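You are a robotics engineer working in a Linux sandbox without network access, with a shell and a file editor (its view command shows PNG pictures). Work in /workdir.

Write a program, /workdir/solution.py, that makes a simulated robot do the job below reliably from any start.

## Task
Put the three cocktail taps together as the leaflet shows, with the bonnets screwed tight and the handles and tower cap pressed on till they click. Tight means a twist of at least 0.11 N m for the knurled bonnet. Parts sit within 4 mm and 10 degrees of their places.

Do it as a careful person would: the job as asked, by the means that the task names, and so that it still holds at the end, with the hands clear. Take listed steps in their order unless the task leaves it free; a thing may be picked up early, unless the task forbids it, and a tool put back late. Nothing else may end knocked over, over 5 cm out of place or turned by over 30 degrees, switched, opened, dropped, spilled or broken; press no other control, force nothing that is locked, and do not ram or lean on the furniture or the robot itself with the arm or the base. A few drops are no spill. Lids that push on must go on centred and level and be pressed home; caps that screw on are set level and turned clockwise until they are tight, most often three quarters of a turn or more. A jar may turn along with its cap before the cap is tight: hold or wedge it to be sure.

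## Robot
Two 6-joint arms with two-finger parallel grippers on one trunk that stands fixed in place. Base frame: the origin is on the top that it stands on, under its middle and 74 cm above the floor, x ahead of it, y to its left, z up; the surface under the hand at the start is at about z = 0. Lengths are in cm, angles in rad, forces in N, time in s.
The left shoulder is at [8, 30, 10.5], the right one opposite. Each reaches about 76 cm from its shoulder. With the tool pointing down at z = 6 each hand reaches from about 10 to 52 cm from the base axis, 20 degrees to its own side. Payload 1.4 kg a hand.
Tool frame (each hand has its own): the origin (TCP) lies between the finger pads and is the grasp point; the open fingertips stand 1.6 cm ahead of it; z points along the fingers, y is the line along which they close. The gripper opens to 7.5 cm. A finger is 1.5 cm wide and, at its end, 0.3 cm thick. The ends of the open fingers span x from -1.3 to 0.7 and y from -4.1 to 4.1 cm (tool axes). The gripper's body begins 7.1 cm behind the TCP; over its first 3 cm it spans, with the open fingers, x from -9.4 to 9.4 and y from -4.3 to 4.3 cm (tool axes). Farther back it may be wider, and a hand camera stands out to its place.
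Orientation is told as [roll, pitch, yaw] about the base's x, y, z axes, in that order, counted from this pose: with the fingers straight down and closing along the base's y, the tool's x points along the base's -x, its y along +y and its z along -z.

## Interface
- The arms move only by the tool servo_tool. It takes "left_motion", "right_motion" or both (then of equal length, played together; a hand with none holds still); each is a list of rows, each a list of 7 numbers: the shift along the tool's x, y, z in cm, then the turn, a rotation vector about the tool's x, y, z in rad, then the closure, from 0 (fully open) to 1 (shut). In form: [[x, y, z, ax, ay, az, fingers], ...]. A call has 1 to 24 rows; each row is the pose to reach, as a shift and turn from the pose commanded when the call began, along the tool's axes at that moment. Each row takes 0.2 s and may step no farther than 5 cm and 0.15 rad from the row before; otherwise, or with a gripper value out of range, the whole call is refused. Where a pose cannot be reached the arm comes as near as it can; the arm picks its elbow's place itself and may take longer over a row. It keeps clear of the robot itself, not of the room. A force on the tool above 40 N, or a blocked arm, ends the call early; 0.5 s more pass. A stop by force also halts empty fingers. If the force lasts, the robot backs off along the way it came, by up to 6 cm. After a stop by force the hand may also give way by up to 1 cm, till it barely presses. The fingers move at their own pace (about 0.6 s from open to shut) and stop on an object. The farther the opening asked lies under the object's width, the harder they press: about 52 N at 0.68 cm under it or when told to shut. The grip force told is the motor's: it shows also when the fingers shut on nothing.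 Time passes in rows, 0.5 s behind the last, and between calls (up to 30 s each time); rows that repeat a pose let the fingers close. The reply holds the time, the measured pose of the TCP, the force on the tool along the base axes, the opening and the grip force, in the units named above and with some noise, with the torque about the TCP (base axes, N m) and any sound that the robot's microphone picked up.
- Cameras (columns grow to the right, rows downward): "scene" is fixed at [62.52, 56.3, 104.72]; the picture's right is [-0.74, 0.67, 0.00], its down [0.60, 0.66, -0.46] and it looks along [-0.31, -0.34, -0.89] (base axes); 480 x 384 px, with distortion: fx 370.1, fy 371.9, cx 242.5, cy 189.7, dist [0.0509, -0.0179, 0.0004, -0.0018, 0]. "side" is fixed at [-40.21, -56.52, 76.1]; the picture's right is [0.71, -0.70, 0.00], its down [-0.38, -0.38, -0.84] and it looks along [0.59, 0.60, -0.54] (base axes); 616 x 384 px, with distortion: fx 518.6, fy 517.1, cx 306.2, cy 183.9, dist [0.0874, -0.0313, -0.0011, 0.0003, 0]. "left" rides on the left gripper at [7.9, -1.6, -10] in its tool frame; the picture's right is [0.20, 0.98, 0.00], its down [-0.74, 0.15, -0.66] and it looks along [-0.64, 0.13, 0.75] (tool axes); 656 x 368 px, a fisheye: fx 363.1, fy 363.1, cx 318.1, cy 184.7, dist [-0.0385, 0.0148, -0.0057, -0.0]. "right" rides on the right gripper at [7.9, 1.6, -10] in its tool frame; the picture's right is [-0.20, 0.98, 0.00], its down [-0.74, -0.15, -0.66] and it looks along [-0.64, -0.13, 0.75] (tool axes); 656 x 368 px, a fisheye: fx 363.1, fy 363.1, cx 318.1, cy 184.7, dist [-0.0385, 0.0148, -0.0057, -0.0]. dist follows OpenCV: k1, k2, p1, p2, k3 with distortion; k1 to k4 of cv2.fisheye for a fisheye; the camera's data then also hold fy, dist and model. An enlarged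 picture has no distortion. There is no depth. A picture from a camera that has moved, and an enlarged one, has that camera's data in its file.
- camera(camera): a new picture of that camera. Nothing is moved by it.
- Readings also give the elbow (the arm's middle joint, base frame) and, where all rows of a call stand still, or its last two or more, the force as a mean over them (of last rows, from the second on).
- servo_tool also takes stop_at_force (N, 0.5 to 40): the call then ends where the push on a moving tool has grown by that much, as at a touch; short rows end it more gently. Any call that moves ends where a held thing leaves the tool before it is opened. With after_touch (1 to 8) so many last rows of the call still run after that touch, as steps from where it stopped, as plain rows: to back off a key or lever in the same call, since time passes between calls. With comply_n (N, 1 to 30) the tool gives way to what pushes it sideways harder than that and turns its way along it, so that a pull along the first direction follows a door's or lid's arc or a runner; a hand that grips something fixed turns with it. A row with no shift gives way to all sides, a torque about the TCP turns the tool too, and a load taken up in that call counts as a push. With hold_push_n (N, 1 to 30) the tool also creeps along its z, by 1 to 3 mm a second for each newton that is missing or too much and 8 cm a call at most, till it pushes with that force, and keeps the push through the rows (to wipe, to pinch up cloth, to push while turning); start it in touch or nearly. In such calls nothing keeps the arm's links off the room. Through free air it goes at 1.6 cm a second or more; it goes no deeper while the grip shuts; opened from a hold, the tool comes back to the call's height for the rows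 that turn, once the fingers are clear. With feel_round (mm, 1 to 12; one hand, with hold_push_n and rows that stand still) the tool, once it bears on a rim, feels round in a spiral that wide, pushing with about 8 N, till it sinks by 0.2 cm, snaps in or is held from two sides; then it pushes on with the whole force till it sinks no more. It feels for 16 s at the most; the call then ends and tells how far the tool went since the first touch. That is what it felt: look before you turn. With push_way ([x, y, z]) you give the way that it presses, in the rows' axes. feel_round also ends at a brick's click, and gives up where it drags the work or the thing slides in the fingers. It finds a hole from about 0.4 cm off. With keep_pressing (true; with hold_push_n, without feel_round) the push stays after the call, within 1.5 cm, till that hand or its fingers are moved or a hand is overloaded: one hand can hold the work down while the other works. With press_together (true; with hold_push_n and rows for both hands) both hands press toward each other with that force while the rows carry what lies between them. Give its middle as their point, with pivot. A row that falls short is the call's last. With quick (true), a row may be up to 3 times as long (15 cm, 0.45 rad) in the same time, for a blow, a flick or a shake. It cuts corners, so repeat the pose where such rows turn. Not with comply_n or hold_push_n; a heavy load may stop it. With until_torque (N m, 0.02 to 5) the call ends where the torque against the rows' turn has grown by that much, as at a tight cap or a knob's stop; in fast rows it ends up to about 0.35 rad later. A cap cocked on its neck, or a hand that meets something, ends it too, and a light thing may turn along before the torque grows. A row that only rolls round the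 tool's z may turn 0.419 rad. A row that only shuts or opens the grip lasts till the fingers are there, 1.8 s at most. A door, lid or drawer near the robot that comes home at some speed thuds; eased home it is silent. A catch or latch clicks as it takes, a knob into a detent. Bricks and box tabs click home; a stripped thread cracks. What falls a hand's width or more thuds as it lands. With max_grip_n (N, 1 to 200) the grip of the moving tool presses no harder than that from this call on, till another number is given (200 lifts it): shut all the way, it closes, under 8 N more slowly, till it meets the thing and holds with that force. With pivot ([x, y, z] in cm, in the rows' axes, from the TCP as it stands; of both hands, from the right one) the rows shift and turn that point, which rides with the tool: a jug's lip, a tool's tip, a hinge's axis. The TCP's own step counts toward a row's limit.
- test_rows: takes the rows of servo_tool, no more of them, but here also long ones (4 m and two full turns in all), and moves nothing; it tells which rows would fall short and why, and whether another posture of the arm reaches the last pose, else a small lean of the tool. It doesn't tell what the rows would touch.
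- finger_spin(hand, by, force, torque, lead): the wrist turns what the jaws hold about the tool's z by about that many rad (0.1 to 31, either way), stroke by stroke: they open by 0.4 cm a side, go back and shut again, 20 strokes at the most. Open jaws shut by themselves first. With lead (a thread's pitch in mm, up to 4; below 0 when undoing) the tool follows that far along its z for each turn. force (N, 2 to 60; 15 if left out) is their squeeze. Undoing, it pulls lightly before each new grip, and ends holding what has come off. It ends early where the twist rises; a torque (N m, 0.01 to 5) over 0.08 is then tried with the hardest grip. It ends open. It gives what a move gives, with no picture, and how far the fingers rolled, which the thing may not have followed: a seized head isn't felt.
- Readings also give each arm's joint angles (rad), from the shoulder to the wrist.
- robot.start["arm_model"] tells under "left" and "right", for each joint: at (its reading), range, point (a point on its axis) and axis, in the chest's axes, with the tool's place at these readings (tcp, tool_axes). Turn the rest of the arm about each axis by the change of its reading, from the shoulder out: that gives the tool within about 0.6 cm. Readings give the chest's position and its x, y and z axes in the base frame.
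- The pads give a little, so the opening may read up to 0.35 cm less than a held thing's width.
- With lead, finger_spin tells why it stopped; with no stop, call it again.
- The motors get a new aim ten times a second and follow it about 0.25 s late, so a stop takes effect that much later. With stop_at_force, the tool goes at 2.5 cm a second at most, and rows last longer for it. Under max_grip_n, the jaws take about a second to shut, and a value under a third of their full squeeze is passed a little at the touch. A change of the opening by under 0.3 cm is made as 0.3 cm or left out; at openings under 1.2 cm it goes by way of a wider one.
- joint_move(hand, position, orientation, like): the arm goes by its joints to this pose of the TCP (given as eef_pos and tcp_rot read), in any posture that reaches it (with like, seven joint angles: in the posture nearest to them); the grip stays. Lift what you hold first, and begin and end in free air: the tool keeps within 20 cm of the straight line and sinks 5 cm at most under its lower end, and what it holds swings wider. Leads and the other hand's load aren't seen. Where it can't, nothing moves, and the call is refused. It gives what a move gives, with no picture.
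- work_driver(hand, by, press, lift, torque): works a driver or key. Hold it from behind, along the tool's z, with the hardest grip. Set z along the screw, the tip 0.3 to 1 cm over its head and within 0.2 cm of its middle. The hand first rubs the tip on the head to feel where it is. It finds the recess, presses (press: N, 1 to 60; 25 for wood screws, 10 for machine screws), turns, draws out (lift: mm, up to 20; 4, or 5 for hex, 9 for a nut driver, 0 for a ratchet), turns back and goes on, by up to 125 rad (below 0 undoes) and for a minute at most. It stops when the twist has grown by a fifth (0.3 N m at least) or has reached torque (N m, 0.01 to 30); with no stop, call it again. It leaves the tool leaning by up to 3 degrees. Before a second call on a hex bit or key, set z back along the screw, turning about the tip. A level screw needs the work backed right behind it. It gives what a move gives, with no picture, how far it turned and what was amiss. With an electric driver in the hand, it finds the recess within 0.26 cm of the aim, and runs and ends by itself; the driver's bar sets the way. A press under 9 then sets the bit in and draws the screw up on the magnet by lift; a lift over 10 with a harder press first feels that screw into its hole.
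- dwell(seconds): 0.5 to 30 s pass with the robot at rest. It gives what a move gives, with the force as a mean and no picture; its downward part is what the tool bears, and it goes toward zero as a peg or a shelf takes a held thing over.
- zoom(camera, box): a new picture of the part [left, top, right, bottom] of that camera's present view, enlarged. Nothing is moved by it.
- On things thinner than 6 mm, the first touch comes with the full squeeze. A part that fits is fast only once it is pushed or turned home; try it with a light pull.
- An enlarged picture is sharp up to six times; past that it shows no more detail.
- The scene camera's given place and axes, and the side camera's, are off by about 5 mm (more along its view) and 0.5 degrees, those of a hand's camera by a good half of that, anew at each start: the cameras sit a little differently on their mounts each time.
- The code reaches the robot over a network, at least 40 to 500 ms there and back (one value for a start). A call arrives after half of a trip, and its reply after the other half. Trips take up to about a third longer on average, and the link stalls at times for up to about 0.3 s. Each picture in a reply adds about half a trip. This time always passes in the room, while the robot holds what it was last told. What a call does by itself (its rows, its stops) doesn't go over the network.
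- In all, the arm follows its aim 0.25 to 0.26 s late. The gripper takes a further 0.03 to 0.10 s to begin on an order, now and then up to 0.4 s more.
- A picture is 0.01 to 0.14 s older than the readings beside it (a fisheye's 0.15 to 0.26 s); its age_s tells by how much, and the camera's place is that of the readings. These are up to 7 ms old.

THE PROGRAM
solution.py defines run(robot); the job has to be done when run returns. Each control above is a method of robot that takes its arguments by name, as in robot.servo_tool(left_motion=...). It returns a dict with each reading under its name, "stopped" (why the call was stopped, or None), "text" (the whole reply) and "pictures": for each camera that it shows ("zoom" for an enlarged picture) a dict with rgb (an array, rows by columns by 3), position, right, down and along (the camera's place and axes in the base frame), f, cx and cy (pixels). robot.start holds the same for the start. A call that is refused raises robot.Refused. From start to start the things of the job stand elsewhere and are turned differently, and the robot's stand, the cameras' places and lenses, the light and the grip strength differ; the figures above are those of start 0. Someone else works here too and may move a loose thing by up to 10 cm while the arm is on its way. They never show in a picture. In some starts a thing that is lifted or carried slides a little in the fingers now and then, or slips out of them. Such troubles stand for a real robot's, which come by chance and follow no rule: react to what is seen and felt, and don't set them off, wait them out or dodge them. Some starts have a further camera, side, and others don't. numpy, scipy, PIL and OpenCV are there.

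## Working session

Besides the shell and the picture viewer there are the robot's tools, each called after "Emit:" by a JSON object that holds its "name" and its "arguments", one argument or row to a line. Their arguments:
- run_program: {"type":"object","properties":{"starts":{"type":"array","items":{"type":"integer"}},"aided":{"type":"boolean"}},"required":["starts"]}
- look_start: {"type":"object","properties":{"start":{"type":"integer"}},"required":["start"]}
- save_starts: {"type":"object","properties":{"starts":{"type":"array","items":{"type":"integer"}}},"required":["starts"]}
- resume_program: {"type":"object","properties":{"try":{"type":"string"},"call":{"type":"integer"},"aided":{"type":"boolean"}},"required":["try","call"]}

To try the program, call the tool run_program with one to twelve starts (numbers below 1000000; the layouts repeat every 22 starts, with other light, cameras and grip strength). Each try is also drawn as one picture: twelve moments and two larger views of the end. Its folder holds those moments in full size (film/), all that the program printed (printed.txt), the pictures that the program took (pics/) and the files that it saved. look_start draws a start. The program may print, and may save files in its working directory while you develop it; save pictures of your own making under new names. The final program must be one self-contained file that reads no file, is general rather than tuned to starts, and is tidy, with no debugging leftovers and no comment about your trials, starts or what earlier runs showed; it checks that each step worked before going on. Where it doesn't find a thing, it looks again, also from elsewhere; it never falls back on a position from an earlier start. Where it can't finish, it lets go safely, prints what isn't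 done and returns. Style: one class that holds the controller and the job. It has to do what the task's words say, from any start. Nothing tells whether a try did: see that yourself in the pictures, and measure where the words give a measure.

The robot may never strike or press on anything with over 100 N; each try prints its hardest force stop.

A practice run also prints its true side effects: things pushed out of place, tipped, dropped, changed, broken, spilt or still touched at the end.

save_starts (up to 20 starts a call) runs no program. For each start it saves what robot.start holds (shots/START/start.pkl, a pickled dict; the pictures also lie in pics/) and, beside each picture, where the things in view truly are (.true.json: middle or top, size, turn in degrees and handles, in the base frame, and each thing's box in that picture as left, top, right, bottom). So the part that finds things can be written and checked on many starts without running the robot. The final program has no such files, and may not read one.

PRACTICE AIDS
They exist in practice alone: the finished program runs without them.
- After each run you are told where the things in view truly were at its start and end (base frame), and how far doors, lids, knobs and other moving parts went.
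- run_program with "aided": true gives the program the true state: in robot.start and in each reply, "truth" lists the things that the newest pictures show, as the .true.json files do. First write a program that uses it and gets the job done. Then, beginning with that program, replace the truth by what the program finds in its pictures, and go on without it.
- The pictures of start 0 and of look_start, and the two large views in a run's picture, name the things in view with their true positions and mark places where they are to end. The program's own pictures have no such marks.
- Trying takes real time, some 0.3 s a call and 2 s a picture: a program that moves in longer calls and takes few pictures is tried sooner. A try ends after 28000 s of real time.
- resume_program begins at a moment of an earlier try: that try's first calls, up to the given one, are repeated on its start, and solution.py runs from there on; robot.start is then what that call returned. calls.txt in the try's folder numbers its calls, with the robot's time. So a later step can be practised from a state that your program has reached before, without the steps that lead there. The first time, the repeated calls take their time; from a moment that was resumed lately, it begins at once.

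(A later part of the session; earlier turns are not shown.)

```bash
cd /workdir; cat src/c_shapes.py src/d_motion.py
```

```text
# ---------------------------------------------------------------- the things

def fingers(width):
    """The gripper's fingers in the tool frame."""
    tip, corner = ($t0x, 0, $t0z), ($b0x, 0, $b0z)
    back = [($a0x, $a0y, $a0z), ($a1x, $a1y, $a1z), ($a2x, $a2y, $a2z)]
    slant = [($b1x, $b1y, $b1z), ($b2x, $b2y, $b2z)]
    pieces = ([tip, corner, *back[:2], slant[0], (0.45, 0, -0.7), (-0.6, 0.15, 1.5), (-2.4, 0.05, -0.6)],
              [*back[1:], slant[1], (0.45, 0, -0.7), (-2.4, 0.05, -0.6), (0.4, 0.4, -6), (0.4, 2.4, -6),
               (-7, 0.6, -6), (-7, 2.3, -6)])
    finger = shape(solids=[ConvexHull(p).equations * [1, 1, 1, -1] for p in pieces],
                   lines=[(tip, corner), (tip, back[0]), back[:2], back[1:], slant])
    hand = joined(*[(np.diag([1, k, 1, 1]) @ shift(y=width / 2), finger) for k in (1, -1)])
    hand.solids.append(block((-9.7, -6.3, -12), (1.1, 6.3, -6.0)))
    return hand


TAPS = (7.8, 0.0, -7.8)
NECK_X, NECK_Z, SLOT_X, SLOT_Z, COLUMN_Z, SEAT_X, PLATE_Z = $fx, 19.4, $sx, $sz, $colz, $seatx, 0.6
BADGES = ("red", "orange", "green")
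RACK_ROW = (7.0, 0.0, -7.0)


def tower_shape():
    top = [(-4.8, y, 18.5) for y in (-9.8, -5.5, -2.5, 2.5, 5.5, 9.8)]
    sides = [(x, y, 16.6) for x in (-6.6, -3.0) for y in (-10, -5, -3, 3, 5, 10)]
    column = [(2.6 * np.cos(a), 2.6 * np.sin(a), z) for a in np.arange(6) * 60 * DEG for z in (4, 10)]
    body = shape(
        solids=[cone($cr, 0, $cr, COLUMN_Z, 20), block((-3.2, -1.6, 15), (-1, 1.6, 18.4))],
        lines=frame(SEAT_X - $seata, SEAT_X + $seata, -$seatb, $seatb, $seatz),
        rings=[ring(Z * COLUMN_Z, $cr), ring(Z * COLUMN_Z, $cri), ring(Z * $footz, $fr)]
        + [ring((x, y, PLATE_Z), 0.48) for x in ($wx0, $wx1) for y in ($wy, -$wy)],
        cones=[(Z * 2, Z * 19.9, $cr, $cr)],
        paint=[("brass", p) for p in top + sides + column]
        + [("dark", (x, y, PLATE_Z)) for x in (-15, -9, 1) for y in (-10, -5, 5, 10)])
    tap = shape(
        solids=[block((SLOT_X - $sw, -$sl, 18), (SLOT_X + $sw, $sl, SLOT_Z)),
                rod((NECK_X, 0, 16.5), (NECK_X, 0, NECK_Z), $fro, 12), rod((-6.5, 0, 16.4), (-11.4, 0, 16.4), 1.2),
                rod((-6.5, 0, 16.4), (-7.7, 0, 16.4), 1.6), rod((-11.2, 0, 16.4), (-12.5, 0, 15.3), 0.9, 6),
                rod((-12.6, 0, 15.6), (-13.07, 0, 12.3), 0.55, 8)],
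        lines=frame(SLOT_X - $hw, SLOT_X + $hw, -$hl, $hl, SLOT_Z)
        + frame(SLOT_X - $sw, SLOT_X + $sw, -$sl, $sl, SLOT_Z),
        rings=[ring((NECK_X, 0, NECK_Z), r) for r in ($fro, $fri)],
        cones=[((NECK_X, 0, 17.7), (NECK_X, 0, NECK_Z - 0.1), $fro, $fro),
               (($sp0x, 0, 14.4), ($sp1x, 0, 12.6), $sp0r, $sp0r)])
    bar = rounded(($bx0, -$by, $bz0), ($bx1, $by, $bz1), $br)
    plate = rounded(($px0, -$py, $pz0), ($px1, $py, PLATE_Z), $pr)
    return joined(*[(np.eye(4), s) for s in (body, bar, plate)], *[(shift(y=y), tap) for y in TAPS])


def badge_shape(colour):
    disc = lathe([(0, -$dt), ($dr, -$dt), ($dr, $dt), (0, $dt)],
                 [(colour, (x, y, z)) for x, y in ((1.5, 0), (-1.5, 0), (1.2, 1.2), (-1.2, -1.2)) for z in (0.4, -0.4)])
    tab = shape(solids=[block((-0.25, -$tabw, 0), (0.25, $tabw, 1.7))],
                lines=[((x, y, 0.2), (x, y, 1.6)) for x in (-0.25, 0.25) for y in (-$tabw, $tabw)]
                + frame(-$tabt, $tabt, -$tabb, $tabb, $tabz))
    return joined((shift(z=$dz) @ turn(1, np.pi / 2), disc), (np.eye(4), tab))


def rack_shape():
    board = shape(solids=[block((-$rx0, -$ry, 0), ($rx1, $ry, 1.4))],
                  lines=frame(-$rx0, $rx1, -$ry, $ry, 1.4) + frame(-$rx2, $rx3, -$ry2, $ry2, 0),
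                  paint=[("wood", (x, y, 1.4)) for x in (-6, -2.7, 2.7, 6) for y in (-9.5, -3.5, 3.5, 9.5)])
    holder = shape(solids=[block((-0.75, -1.45, 1.4), (0.75, 1.45, $holdz))])
    return joined((np.eye(4), board), *[(shift(y=y), holder) for y in RACK_ROW])


def tray_shape():
    a, b, h = $traya, $trayb, 2.2
    walls = [block((-a, -b, 0), (a, b, 0.1))] + [block((x - 0.06, -b, 0), (x + 0.06, b, h)) for x in (a, -a)] \
        + [block((-a, y - 0.06, 0), (a, y + 0.06, h)) for y in (b, -b)]
    rim = [((x, 0.6 - b, h), (x, b - 0.6, h)) for x in (a, -a)] + [((0.6 - a, y, h), (a - 0.6, y, h)) for y in (b, -b)]
    return shape(solids=walls, lines=rim + frame(-$trayc, $trayc, -$trayd, $trayd, $trayz))


def grate_shape():
    a, b, h = $ga, $gb, $gh
    bars = shape(solids=[block((-a, -b, 0.8), (a, b, h))]
                 + [block((x - 0.2, -b, 0), (x + 0.2, b, h)) for x in (a - 0.2, 0.2 - a)],
                 lines=frame(-a, a, -b, b, h) + [((x, -b, 0), (x, b, 0)) for x in (a, -a)]
                 + [((-3.5, y + d, h), (3.5, y + d, h)) for y in np.linspace(-$gs, $gs, 18) for d in ($gw, -$gw)],
                 paint=[("dark", (x, y, h)) for x in (-3, 0, 3) for y in np.linspace(-10.5, 10.5, 8)])
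    tab = rounded((-$gta, -$gtb, h), ($gta, $gtb, $gtz), 0.1)
    return joined((np.eye(4), bars), (shift(y=$gty), tab), (shift(y=-$gty), tab))


def leaflet_shape():
    corners = [(0, -21, 0.3), (0, 21, 0.3), (14.85, 21, 26), (14.85, -21, 26)]
    return shape(solids=[ConvexHull(corners + [(17, 21, 0), (17, -21, 0)]).equations * [1, 1, 1, -1]],
                 lines=zip(corners, corners[1:] + corners[:1]),
                 paint=[("white", (14.85 * k, y, 0.4 + 25.7 * k)) for k in (0.03, 0.5, 0.97) for y in (-20, -9, 9, 20)])


SHAPES = {
    "leaflet": leaflet_shape(),
    "tower": tower_shape(), "rack": rack_shape(), "tray": tray_shape(), "grate": grate_shape(),
    **{colour: badge_shape(colour) for colour in BADGES},
    "cap": lathe([(0, 0), ($c0r, 0), ($c0r, $c0z), ($c1r, $c0z), ($c1r, $c1z), ($c2r, $c2z), (0.5, $c3z), (0, $c3z)],
                 [("brass", (x, y, 2.7)) for x in (-1.2, 1.2) for y in (-1.2, 1.2)]),
    "lever": lathe([(0, 0), ($l0r, 0), ($l1r, $l1z), ($l1r, $l2z), ($l2r, $l3z), ($l2r, $l4z), ($l3r, 4.6), (0, 4.6)]),
    "bush": lathe([(0, 0), ($ur2, 0), ($ur, $uz0), ($ur, $uz), ($ur2, $uH), ($uh, $uH), ($uh - 0.05, 0.95)],
                  [("white", (x, y, 1.0)) for x in (-0.5, 0.5) for y in (-0.5, 0.5)]),
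    "bonnet": lathe([(0, 0), ($nr, 0), ($nr, $nz), ($nr2, 2.2), ($nh, 2.2), ($nh, 2.0)], [("dark", Z * 2.2)]),
    "handle": lathe([(0, 0), ($h0r, 0), ($h0r, $h0z), ($h1r, $h0z), ($h2r, $h2z), ($h3r, $h3z), ($h4r, $h4z), ($h5r, 8.2),
                     (0, 8.2)]),
}
SHAPES["stocked rack"] = joined((np.eye(4), SHAPES["rack"]), *[
    (shift(x, y, 1.4), Record(**{**vars(SHAPES[kind]), "paint": []})) for y in RACK_ROW
    for x, kind in ((0, "red"), (5.2, "handle"))])
HULLS = {kind: np.vstack([edges(s, eye, 1.5)[0] for eye in ((50, 0, 40), (-50, 0, -40))]) for kind, s in SHAPES.items()}
BOUNDS = {kind: np.percentile(points, (0, 100), axis=0) + [[-0.5], [0.5]] for kind, points in HULLS.items()}
TURNS = {"tray": 2, "grate": 2, **dict.fromkeys(("cap", "lever", "bush", "bonnet", "handle"), 36)}    # symmetry
# What a fit has to reach to count: the share of its edges found, its colours, and the share of it that shows.
PROOF = {"leaflet": (0.72, 0.4, 0.5), "stocked rack": (0.68, 0.35, 0.55), "grate": (0.7, 0, 0.45),
         "tray": (0.66, 0, 0.6), "cap": (0.65, 0.5, 0.45), "bush": (0.6, 0.5, 0.7), "bonnet": (0.52, 0, 0.75),
         "lever": (0.5, 0, 0.5), "handle": (0.55, 0, 0.5), **dict.fromkeys(BADGES, (0.55, 0.3, 0.5))}
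# The things on the table, the most striking first, and the score from which a place is worth a closer look.
LIKELY = {"leaflet": 0.5, "stocked rack": 0.38, "grate": 0.42, "tray": 0.42, "cap": 0.42, "bush": 0.55, "bonnet": 0.25}
RANK = {kind: i for i, kind in enumerate(LIKELY)}
TABLE = np.array([[-38.0, -52.0], [32.0, 58.0]])       # the top about the tower; walls stand behind and to the left
SPOTS = np.mgrid[TABLE[0, 0]:TABLE[1, 0] + 1:2, TABLE[0, 1]:TABLE[1, 1] + 1:2, 0:1][..., 0].transpose(1, 2, 0)


def thing_at(kind, pose):
    return Record(kind=kind, pose=pose, lost=pose is None, done=False)


def holds(spot, width, tilts, best, yaws=(0,), bite=0.1, margin=2.2, cost=0.0, out=0 * X):
    """Ways to hold a thing, with the fingers reaching past a spot on it by bite.
    out leads away from the thing where it is held by a wall."""
    return [Record(pose=shift(*spot) @ pointing(tilt, yaw) @ shift(-np.clip(tilt / 100, -0.3, 0.15), 0, bite - 1.6),
                   width=width, opening=min(width + margin, 7.5), cost=cost + 0.03 * abs(tilt - best), out=out)
            for tilt in tilts for yaw in yaws]


def part(holds, squeeze, depth, aside=0.0, click=False):
    """depth: how far it goes in. aside: how far beside its place it is set down, to be pushed there."""
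    return Record(holds=holds, squeeze=squeeze, depth=depth, aside=aside, click=click,
                  lifts=[(0, 0), (max(3, depth + 1.2), 0), (2, 3)])


STEEP = (-20, -10, 0, 10, *range(20, 55, 5))
PARTS = {
    "tray": part(holds((0, 11.95, 0.55), 0.15, range(-30, 50, 10), 10, (0, 180), cost=0.7, out=Y)
                 + [hold for y in (0, -8, 8) for hold in holds((4.45, y, 0.55), 0.15, range(-30, 50, 10), 10, (90, -90),
                                                               cost=abs(y) / 5, out=X)], 200, 0.65, 3.7),
    "grate": part(holds((0, 11, 1.85), 1.0, range(-30, 50, 10), 15, (0, 180), out=Y), 200, 2.1, 4.0),
    "cap": part(holds(0.9 * Z, 5.4, STEEP, 20), 60, 0.95, click=True),
    "lever": part(holds(2.5 * Z, 0.8, range(15, 65, 5), 25), 40, 1.6),
    "bush": part(holds(0.38 * Z, 1.9, STEEP, 25), 25, 3.0),
    "bonnet": part(holds(0.5 * Z, 2.9, STEEP, 25), 40, 3.3),
    "handle": part(holds(5.4 * Z, 2.36, range(25, 75, 5), 35, bite=0.5), 60, 1.5, click=True),
    **dict.fromkeys(BADGES, part(holds(3.8 * Z, 0.62, range(25, 75, 5), 35, (90, -90))
                                 + holds(4.0 * Z, 5.0, range(25, 95, 5), 35, (0, 180), 0.7, 1.3), 40, 1.3))}

# The leaflet's steps, each a list of parts with their places.
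TAP_PARTS = {"lever": 17.8, "bush": 19.4, "bonnet": 19.1, "handle": 20.9}
STEPS = [[("tray", shift(SEAT_X, 0, PLATE_Z))], [("grate", shift(SEAT_X, 0, PLATE_Z + 0.15))], [("cap", shift(z=19.0))],
         [(colour, shift(SLOT_X, y, SLOT_Z - 1.3)) for colour, y in zip(BADGES, TAPS)]] \
    + [[(kind, shift(NECK_X, y, z)) for y in taps] for taps in (TAPS[:1], TAPS[1:]) for kind, z in TAP_PARTS.items()]


class Setback(Exception):
    """A step did not go as planned and has to be tried anew."""


class TapAssembly:
    """The controller of the two arms and the job."""

    def __init__(self, robot):
        self.robot = robot
        self.reply = robot.start
        self.random = np.random.default_rng(0)
        self.sounds = []
        self.stand = np.eye(4)      # the robot's base frame in the world
        self.cameras = [Record(name=name, lens=picture)
                        for name, picture in robot.start["pictures"].items() if name not in SIDE]
        self.things = []
        self.room = []
        self.unseen = []            # where things may stand that are not found yet
        self.arms = []
        for hand in SIDE:
            arm = Record(name=hand, lens=robot.start["pictures"][hand], width=7.5, squeeze=None, held=None,
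                         flaws=USUAL_FLAWS, sights=[], drift=np.eye(4))
            arm.read = read_pose(robot.start, hand)
            arm.eye = arm.mount = inv(self.footing(arm) @ arm.read) @ make_view(arm.lens).pose     # true and as told
            self.arms.append(arm)

    # ------------------------------------------------------------ where the arms truly are

    @staticmethod
    def footing(arm):
        return shift(6, 30 * SIDE[arm.name])

    def foot(self, arm, flaws):
        return arm.drift @ self.stand @ self.footing(arm) @ twist(flaws[:6])

    @staticmethod
    def bend(q, flaws):
        """How far the joints truly stand from their readings: offsets, and sag under the links' weight."""
        return np.r_[0, flaws[6:11]] + gravity_torques(q) @ (np.eye(4, 6, 1) * flaws[11:, None])

    def frames(self, arm, q, flaws=None):
        flaws = arm.flaws if flaws is None else flaws
        foot = self.foot(arm, flaws)
        return [foot @ F for F in chain(q + self.bend(q, flaws))]

    @staticmethod
    def joints(arm):
        return solve_joints(arm.read)

    def tool(self, arm):
        return self.frames(arm, self.joints(arm))[6]

    def joints_for(self, arm, poses):
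        """The readings at which the tool truly stands at these poses."""
        true = q = solve_joints(inv(self.foot(arm, arm.flaws)) @ poses)
        for _ in range(2):
            q = true - self.bend(q, arm.flaws)
        return q

    def learn(self, arm, view, seen, truly, doubt):
        """Refits the arm's flaws, given that a thing that truly stands at a pose, within doubt, was seen."""
        cover = inv(seen.info + np.diag([0.01] * 3 + [1.0] * 3)) + np.diag(np.square(doubt))
        arm.sights.append((view.joints, inv(self.frames(arm, view.joints)[6]) @ seen.pose, inv(truly),
                           inv(np.linalg.cholesky(cover))))
        q, in_tool, back, weight = (np.array(v) for v in zip(*arm.sights))

        def misfit(flaws):
            off = weight @ untwist(back @ self.frames(arm, q, flaws)[6] @ in_tool)[..., None]
            return np.r_[off.ravel(), (flaws - USUAL_FLAWS) / FLAW_SPREAD]

        arm.flaws = least_squares(misfit, arm.flaws, x_scale=FLAW_SPREAD, loss="soft_l1", f_scale=2, max_nfev=20).x

    # ------------------------------------------------------------ keeping clear

    def balls(self, arm, q, width, load=None):
        """Middles (posture, ball, xyz) and radii of the balls that make up an arm and its load."""
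        F = self.frames(arm, q)
        groups = [(6, hand_balls(arm.name, width))] + [(i, np.array(b)) for i, b in LINK_BALLS.items()]
        if load is not None:
            points = apply(load.grip, HULLS[load.kind])
            groups.append((6, np.c_[points, np.full(len(points), 0.1)]))
        middles = [b[:, :3] @ np.swapaxes(F[i][:, :3, :3], 1, 2) + F[i][:, None, :3, 3] for i, b in groups]
        return np.concatenate(middles, 1), np.concatenate([b[:, 3] for _, b in groups])

    def clearance(self, arm, q, width, load=None, but=(), finesse=1.0, alone=False):
        """The least gap between the arm and anything else in each posture, joint limits included.
        The fingers' gap counts finesse times."""
        gap = np.nan_to_num(150 * np.minimum(q - LIMITS[0], LIMITS[1] - q).min(1), nan=-9.0)
        ok = gap > 0
        if not ok.any():
            return gap
        middles, radii = self.balls(arm, q[ok], width, load)
        far = middles[..., 2].copy()
        for S in self.room + self.unseen:
            far = np.minimum(far, (middles @ S[:, :3].T - S[:, 3]).max(2))
        for thing in self.things:
            if thing.lost or thing is arm.held or any(thing is b for b in but):
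                continue
            local = apply(inv(thing.pose), middles)
            lo, hi = BOUNDS[thing.kind]
            near = np.maximum(lo - local, local - hi).max(2) < radii + 3
            if near.any():
                far[near] = np.minimum(far[near], distance(local[near], SHAPES[thing.kind].solids))
        for other in self.arms:
            if other is not arm and not alone:
                their, sizes = self.balls(other, self.joints(other)[None], other.width, other.held)
                near = np.maximum(their[0].min(0) - middles, middles - their[0].max(0)).max(2) < 12
                far[near] = np.minimum(far[near], (cdist(middles[near], their[0]) - sizes - 2).min(1, initial=99))
        far -= radii
        far[:, :FINGER_BALLS] *= finesse
        upper = np.flatnonzero(radii == LINK_BALLS[1][0][3])
        hand = middles[:, FINGER_BALLS:upper[0], None] - middles[:, None, upper]
        own = (norm(hand, axis=3) - radii[FINGER_BALLS:upper[0], None] - radii[upper]).min((1, 2))
        gap[ok] = np.minimum(np.minimum(gap[ok], far.min(1)), own)
        return gap

    def route(self, arm, start, goal):
        """Postures between which the arm goes freely from start to goal."""
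        ends = np.array([start, goal])
        slack = self.clearance(arm, ends, arm.width, arm.held) - 0.15

        def furthest(a, b):
            q = np.linspace(a, b, 2 + int(norm((b - a) * LEVERS) / 1.5))
            away = norm((q[:, None] - ends) * LEVERS, axis=2)
            blocked = self.clearance(arm, q, arm.width, arm.held) < np.minimum((slack + 0.12 * away).min(1), 2.2)
            return (q[max(blocked.argmax() - 2, 0)], False) if blocked.any() else (b, True)

        def grow(tree, target):
            i = norm((np.array([node[-1] for node in tree]) - target) * LEVERS, axis=1).argmin()
            q, there = furthest(tree[i][-1], target)
            tree.append(tree[i] + [q])
            return there

        if furthest(start, goal)[1]:
            return [start, goal]
        trees = [[start]], [[goal]]
        for n in range(900):
            ours, theirs = trees[n % 2], trees[1 - n % 2]
            middle = start + self.random.random() * (goal - start)
            grow(ours, np.clip(middle + self.random.normal(size=6) * min(0.2 + n / 200, 0.9), *LIMITS))
            if grow(theirs, ours[-1][-1]):
                break
        else:
            raise Setback("no free way for the %s arm" % arm.name)
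        path = trees[0][-1] + trees[1][-1][-2::-1]
        for _ in range(2):
            dense = [q for a, b in zip(path, path[1:]) for q in np.linspace(a, b, 3, endpoint=False)] + [path[-1]]
            path, i = [dense[0]], 0
            while i < len(dense) - 1:
                i = next((j for j in range(len(dense) - 1, i + 1, -1) if furthest(dense[i], dense[j])[1]), i + 1)
                path.append(dense[i])
            path.reverse()
        return path

    # ------------------------------------------------------------ moving

    def call(self, name, **arguments):
        reply = getattr(self.robot, name)(**arguments)
        if "t" in reply:
            self.reply = reply
            for arm in self.arms:
                arm.read = read_pose(reply, arm.name)
        self.sounds += [line for line in reply["text"].splitlines() if line.startswith("heard")]
        return reply

    def play(self, arm, poses, **options):
        """Sends poses in the arm's own frame as rows. Gives why the arm stopped short, if it did."""
        closure = 1 - (arm.width if arm.squeeze is None else arm.squeeze) / 7.5
        aim = arm.read
        for i in range(0, len(poses), 24):
            rows = [[*map(float, untwist(inv(aim) @ P)), float(closure)] for P in poses[i:i + 24]]
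            reply = self.call("servo_tool", **{arm.name + "_motion": rows}, **options)
            aim = poses[i:i + 24][-1]
            stop = reply["stopped"] or next((k for k in reply if "out of reach" in k), None)
            if stop:
                return stop
        return None

    def travel(self, arm, goal):
        """Goes to a posture by a free way."""
        self.swing(arm, self.route(arm, self.joints(arm), goal))

    def swing(self, arm, path):
        q = np.vstack([np.linspace(a, b, 2 + int(norm((b - a) * LEVERS) / 0.3)) for a, b in zip(path, path[1:])])
        poses = chain(q)[6]
        steps = untwist(inv(poses[:-1]) @ poses[1:])
        way = np.r_[0, np.maximum(norm(steps[:, :3], axis=1) / 3.0, norm(steps[:, 3:], axis=1) / 0.11).cumsum()]
        marks = np.linspace(0, way[-1], 2 + int(way[-1]))[1:]
        rows = list(poses[np.searchsorted(way, marks - 1e-9)])
        stop = self.play(arm, rows + rows[-1:] * 2)
        if stop:
            raise Setback("the %s arm stopped on its way: %s" % (arm.name, stop))

    def slide(self, arm, goal, step=1.0, rest=2, **options):
        """Moves the tool straight to a pose in the world. Gives why it stopped short, if it did."""
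        q = self.joints_for(arm, goal)
        if not ((q > LIMITS[0] - 0.005) & (q < LIMITS[1] + 0.005)).all():
            raise Setback("a pose is out of the %s arm's reach" % arm.name)
        rows = list(line(arm.read, chain(q)[6], step, 0.06)[1:])
        return self.play(arm, rows + rows[-1:] * rest, **options)

    def open_to(self, arm, width):
        if arm.squeeze is not None or abs(width - arm.width) > 0.05:
            arm.width, arm.squeeze = width, None
            self.play(arm, [arm.read] * 2)
```

```bash
cd /workdir; cat src/e_look.py src/e_more.py
```

```text
    # ------------------------------------------------------------ looking

    def zoom(self, camera, middle, reach):
        size = np.array(camera.lens["rgb"].shape[1::-1])
        middle = np.clip(np.array([camera.lens["cx"], camera.lens["cy"]]) + middle, 30, size - 30)
        box = np.r_[np.maximum(middle - reach, 0), np.minimum(middle + reach, size)]
        view = make_view(self.call("zoom", camera=camera.name, box=[float(v) for v in box])["pictures"]["zoom"])
        view.camera = camera
        return view

    def snap(self, arm, point, half):
        """An enlarged picture by the arm's camera that takes in half a width about a point in the world."""
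        x, y, z = apply(inv(self.tool(arm) @ arm.eye), point)
        f, r = arm.lens["f"], np.hypot(x, y)
        angle = np.arctan2(r, z)
        angle *= 1 + sum(k * angle ** (2 * i + 2) for i, k in enumerate(arm.lens["dist"]))
        view = self.zoom(arm, f * angle * np.array([x, y]) / r, max(45, f * np.arctan2(half, np.hypot(r, z))))
        view.told = inv(self.footing(arm)) @ view.pose
        arm.read = view.told @ inv(arm.mount)
        view.pose, view.joints = self.tool(arm) @ arm.eye, self.joints(arm)
        return view

    def look(self, camera, point, half, but=()):
        """The same by any camera, with all that may hide something in the picture."""
        if camera.name in SIDE:
            view = self.snap(camera, point, half)
        else:
            x, y, z = apply(inv(camera.pose), point)
            scale = camera.lens["f"] / z
            view = self.zoom(camera, np.array([x, y]) * scale, max(35, half * scale))
            view.pose = camera.pose
        view.screens = self.solids(but)
        for arm in self.arms:
            F = self.frames(arm, self.joints(arm))
            ends = [F[i][:3, 3] for i in range(5)] + [apply(F[6], (-4.35, 0, -7))]
            view.screens += [rod(a, b, 3.8, 6) for a, b in zip(ends, ends[1:3 if arm is camera else None])]
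            view.screens += moved(F[6], fingers(self.reply[arm.name + "_width"]).solids)
        return view

    def pose_of(self, thing):
        return next((self.tool(arm) @ thing.grip for arm in self.arms if arm.held is thing), thing.pose)

    def viewpoints(self, arm, point, near, far, gap=2.5, count=4000, alone=False):
        """Free postures in which the arm's camera has a point before it, and where the camera then is."""
        tilt, yaw, roll, u, v, depth = self.random.uniform((-25, 0, -25, -0.25, -0.35, near),
                                                           (65, 360, 25, 0.25, 0.05, far), (count, 6)).T
        rays = np.c_[u, v, np.ones(count)]
        poses = pointing(tilt, yaw) @ turn(0, roll * DEG)
        in_tool = apply(arm.eye, rays * (depth / norm(rays, axis=1))[:, None])
        poses[:, :3, 3] = point - (poses[:, :3, :3] @ in_tool[..., None])[..., 0]
        q = self.joints_for(arm, poses)
        ok = self.clearance(arm, q, 7.5, arm.held, alone=alone) > gap
        return q[ok], (poses[ok] @ arm.eye)[:, :3, 3]

    def parking(self, arm):
        return np.array([0.35 * SIDE[arm.name], -0.55, 1.55, 1.55, 0.0, 0.0])

    def use(self, arm):
        """Takes the other arm out of the way."""
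        for other in self.arms:
            if other is not arm and np.abs(self.joints(other) - self.parking(other)).max() > 0.1:
                self.travel(other, self.parking(other))
                other.drift = np.eye(4)

    def find_tower(self):
        """Sets the world frame on the tower, as the room's cameras show it."""
        views, tower = [self.zoom(camera, 0, 999) for camera in self.cameras], SHAPES["tower"]
        poses = [shift(x, y) @ turn(2, a * DEG) for x in (25, 55) for y in (-30, 0, 30) for a in range(0, 360, 12)]
        close = [search(tower, [M @ turn(2, a * DEG) for a in range(-9, 10, 3)], views, square(2.5, 0.5), 0.5)[0]
                 for _, M in search(tower, poses, views, square(15, 1.5), 1.5, 4, 6)]
        M = max(close, key=lambda found: found[0])[1]
        seen = [fit(tower, M, [view], [1, 1, 0.7, 0.01, 0.01, 0.03], (3, 2, 1, 0.8)) for view in views]
        if max(s.match for s in seen) < 0.5:
            raise Setback("the tower was not found")
        self.stand = inv(levelled(max(seen, key=lambda s: s.match).pose, 0))
        for camera, view, s in zip(self.cameras, views, seen):
            camera.pose = (inv(s.pose) if s.match > 0.5 else self.stand) @ view.pose
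        self.things = [thing_at("tower", np.eye(4))]
        self.room = [np.array([[-1.0, 0, 0, -TABLE[1][0]]]), np.array([[0, -1.0, 0, -TABLE[1][1]]])] \
            + moved(self.stand, [cone(4.5, 0, 4.5, 12), cone(3, 0, 3, 120)]
                    + [S for y in (30, -30) for S in moved(shift(6, y), [cone(5.5, 0, 5.5, 14.5)])])

    def gauge_camera(self, arm):
        """Finds how the camera sits on its mount, from its own fingers."""
        for _ in range(3):
            view = self.snap(arm, apply(self.tool(arm), (0, 0, -0.8)), 7)
            view.pose = arm.mount = inv(read_pose(self.call("dwell", seconds=0.5), arm.name)) @ view.told
            seen = fit(fingers(self.reply[arm.name + "_width"]), np.eye(4), [view], [0.3] * 3 + [0.005] * 3,
                       (16, 10, 6, 3, 1.5, 0.8), arm.mount)
            if seen.match > 0.7:
                arm.eye = inv(seen.pose) @ arm.mount
                return
            self.swing(arm, [self.joints(arm), self.joints(arm) - [0, 0, 0, 0.15, 0, 0]])
        raise Setback("the %s hand's camera does not show its fingers" % arm.name)

    def sight_tower(self, arm):
        """Takes a picture of the whole tower and learns the arm's flaws from it."""
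        tower, pivot = SHAPES["tower"], shift(-7, 0, 10)
        view = self.look(arm, pivot[:3, 3], 22, self.things[:1])
        ray = pivot[:3, 3] - view.pose[:3, 3]
        ray /= norm(ray)
        across = np.cross(ray, Z) / norm(np.cross(ray, Z))
        offsets = square(6, 0.6) @ [across, np.cross(ray, across), ray]
        starts = []
        for roll, depth in product((-6, -3, 0, 3, 6), (-1.5, 0, 1.5)):
            M = pivot @ twist(np.r_[depth * ray, roll * DEG * ray]) @ inv(pivot)
            table = scores(tower, M, [view], offsets, 0.6)
            starts.append((table.max(), shift(*offsets[table.argmax()]) @ M))
        starts.sort(key=lambda s: -s[0])
        seen = max((fit(tower, M, [view], [2] * 3 + [0.1] * 3, (8, 5, 3, 2, 1.2, 0.8), pivot) for _, M in starts[:4]),
                   key=lambda s: s.match)
        if seen.match > 0.72:
            seen.pose = seen.pose @ pivot
            self.learn(arm, view, seen, pivot, [0.05] * 3 + [0.002] * 3)
        return seen.match > 0.72

    def gauge_arm(self, arm):
        """Looks at the tower from postures that differ much, to learn where the hand truly is."""
        self.use(arm)
        q, eyes = self.viewpoints(arm, (-7, 0, 11), 24, 42, gap=4.5)
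        q = q[eyes[:, 2] > 22]
        far = 200 - norm((q - self.joints(arm)) * LEVERS, axis=1)
        for n in range(min(8, len(q))):
            goal = q[far.argmax()]
            self.travel(arm, goal)
            self.sight_tower(arm)
            if len(arm.sights) >= 4:
                return
            far = np.minimum(far if n else np.inf, norm((q - goal) * [1, 1, 1, 1, 1, 0.5], axis=1))
        if len(arm.sights) < 2:
            raise Setback("the %s hand's camera does not find the tower" % arm.name)

    # ------------------------------------------------------------ finding the loose things

    def solids(self, but=()):
        return [S for thing in self.things if not thing.lost and not any(thing is b for b in but)
                for S in moved(self.pose_of(thing), SHAPES[thing.kind].solids)]

    def occupied(self, points, things):
        """Which points lie within the outline of a thing or of the robot's stand, seen from above."""
        taken = distance(points * [1, 1, 0] + 0.3 * Z, self.room) < 0
        for thing in things:
            if not thing.lost:
                hull = apply(inv(levelled(thing.pose, 0)) @ thing.pose, HULLS[thing.kind])[:, :2]
                local = apply(inv(levelled(thing.pose, 0)), points)[:, :2]
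                taken |= ((local > hull.min(0) - 0.5) & (local < hull.max(0) + 0.5)).all(1)
        return taken

    def surer(self, kind):
        """The things that are no easier to mistake than those of a kind."""
        return [thing for thing in self.things if RANK.get(thing.kind, 0) <= RANK[kind]]

    def inspect(self, camera, thing, reach, aim=None):
        """Looks closely at a standing thing. Gives its pose, if it shows within reach of where it should be."""
        lo, hi = BOUNDS[thing.kind]
        middle = shift(*(lo + hi) / 2)
        view = self.look(camera, (thing.pose @ middle)[:3, 3] if aim is None else aim,
                         norm(hi - lo) / 2 + reach, [thing])
        yaws = (0,) if TURNS.get(thing.kind, 1) > 2 else (-4, 0, 4)
        seen = track(SHAPES[thing.kind], [thing.pose @ turn(2, a * DEG) for a in yaws], view, reach,
                     [1, 1, 0.3, 0.01, 0.01, 0.1 if len(yaws) > 1 else 1e-4], middle, level=True)
        match, paint, share = PROOF[thing.kind]
        seen.sure = seen.match > match and seen.paint >= paint and seen.share > (share if aim is None else 0.2)
        seen.view = view
        return seen

    def scan(self, view, kind, count):
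        """The likeliest poses in a view of things of a kind that stand on the table."""
        size = np.ptp(BOUNDS[kind], axis=0)[:2].max()
        step = np.clip(size / 16, 0.3, 1.5)
        half = step * round(min(20, 0.2 * view.pose[2, 3] / step))
        spots = SPOTS.reshape(-1, 3)
        free = shows(view, spots + Z) & ~self.occupied(spots, self.surer(kind))
        if not free.any():
            return []
        mask = np.pad(free.reshape(SPOTS.shape[:2]), 1)
        yaws = range(-32, 33, 8) if kind == "leaflet" else range(0, 360 // TURNS.get(kind, 1) - 9, 8)
        poses = [shift(*tile) @ turn(2, a * DEG) for a in yaws
                 for tile in np.unique(np.round(spots[free] / (2 * half)), axis=0) * 2 * half]

        def allowed(places):
            return mask[tuple(np.clip((places[:, :2] - TABLE[0]) / 2 + 1.5, 0, SPOTS.shape[:2] + np.ones(2)).astype(int).T)]

        found = search(SHAPES[kind], poses, [unscreened(view)], square(half, step), step, count, max(2, size / 4), allowed)
        return [M for score, M in found if score > LIKELY[kind]]

    def outlooks(self, cameras, near, radius, count):
        """Views of the table about a point, each of where earlier ones showed least."""
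        spots = SPOTS[::2, ::2].reshape(-1, 3) + Z
        spots = spots[~self.occupied(spots, self.things)]
        need = np.exp(-np.square(norm(spots[:, :2] - near[:2], axis=1) / radius))
        around = np.exp(-np.square(cdist(spots, spots) / 12))
        for n in range(count):
            middle = spots[(around @ need).argmax()]
            for camera in cameras(middle):
                view = self.look(camera, middle, min(radius, 22))
                need[shows(view, spots)] *= 0.3
                yield view
            need[norm(spots - middle, axis=1) < 9] *= 0.5

    def overhead(self, point):
        """Brings the camera of a free hand high over a point. Gives its arm, if one gets there."""
        options = []
        for arm in self.arms:
            if arm.held is None:
                q, eyes = self.viewpoints(arm, point, 26, 45, alone=True)
                options += [(eye[2] / norm(eye - point) - norm((p - self.joints(arm)) * LEVERS) / 400, arm, p)
                            for p, eye in zip(q, eyes) if not hidden(point[None], eye, self.solids())[0]]
        if not options:
            return []
        _, arm, q = max(options, key=lambda option: option[0])
        self.use(arm)
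        self.open_to(arm, 7.5)
        arm.drift = np.eye(4)
        self.travel(arm, q)
        return [arm]

    def missing(self, kinds):
        return [thing for thing in self.things if thing.lost and thing.kind in kinds]

    def search_views(self, views, kinds=LIKELY):
        """Goes through views till no thing of these kinds is missing."""
        while self.missing(kinds) and (view := next(views, None)):
            for kind in kinds:
                wanted = self.missing([kind])
                for M in self.scan(view, kind, len(wanted) + 2) if wanted else ():
                    if wanted and not self.occupied(M[None, :3, 3], self.surer(kind))[0]:
                        seen = self.inspect(view.camera, thing_at(kind, M), 5 if TURNS.get(kind, 1) < 3 else 1)
                        if seen.sure:
                            self.note(wanted.pop(), seen)

    def note(self, thing, seen):
        thing.pose, thing.lost = levelled(seen.pose, 0), False
        for other in self.things:
            if RANK.get(other.kind, 0) > RANK[thing.kind] and not other.lost and not other.done:
                other.lost = self.occupied(other.pose[None, :3, 3], [thing])[0]
        if thing.kind == "stocked rack":
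            thing.kind = "rack"
            holders = [shift(0, y, 1.4) for y in RACK_ROW]
            colours = max(permutations(BADGES), key=lambda order: sum(
                painted(SHAPES[colour], seen.pose @ at, seen.view)[0] for colour, at in zip(order, holders)))
            for colour, at in zip(colours, holders):
                self.things += [thing_at(kind, thing.pose @ at @ shift(x, 0, z))
                                for kind, x, z in ((colour, 0, 0), ("handle", 5.2, 0), ("lever", -5.2, -0.9))]

    def survey(self):
        """Finds all things, and meanwhile learns where the hands truly are."""
        self.things += [thing_at(kind, None) for kind in (*LIKELY, "bush", "bush", "bonnet", "bonnet")]
        middle = np.array([-10.0, 0, 0])
        self.search_views((self.look(camera, middle, 99) for camera in self.cameras), list(LIKELY)[:4])
        self.search_views(self.outlooks(lambda point: self.cameras, middle, 40, 5))
        self.unseen = [block((-99, -99, 0), (99, 99, 10)), block((9, -99, 0), (99, 99, 28))][:1 + len(self.missing(["leaflet"]))]
        for arm in self.arms:
            self.gauge_camera(arm)
            self.gauge_arm(arm)
        self.search_views(self.outlooks(self.overhead, middle, 40, 24))
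        self.unseen = self.unseen[1:] if self.missing(["leaflet"]) else []

    def find_again(self, thing):
        """Looks for a thing that is not where it was: near there first, then all over the table."""
        near = thing.pose[:3, 3]
        for cameras, radius, count in ((lambda point: self.cameras, 14, 1), (self.overhead, 14, 4),
                                       (lambda point: self.cameras, 40, 5), (self.overhead, 40, 14)):
            self.search_views(self.outlooks(cameras, near, radius, count), [thing.kind])
```

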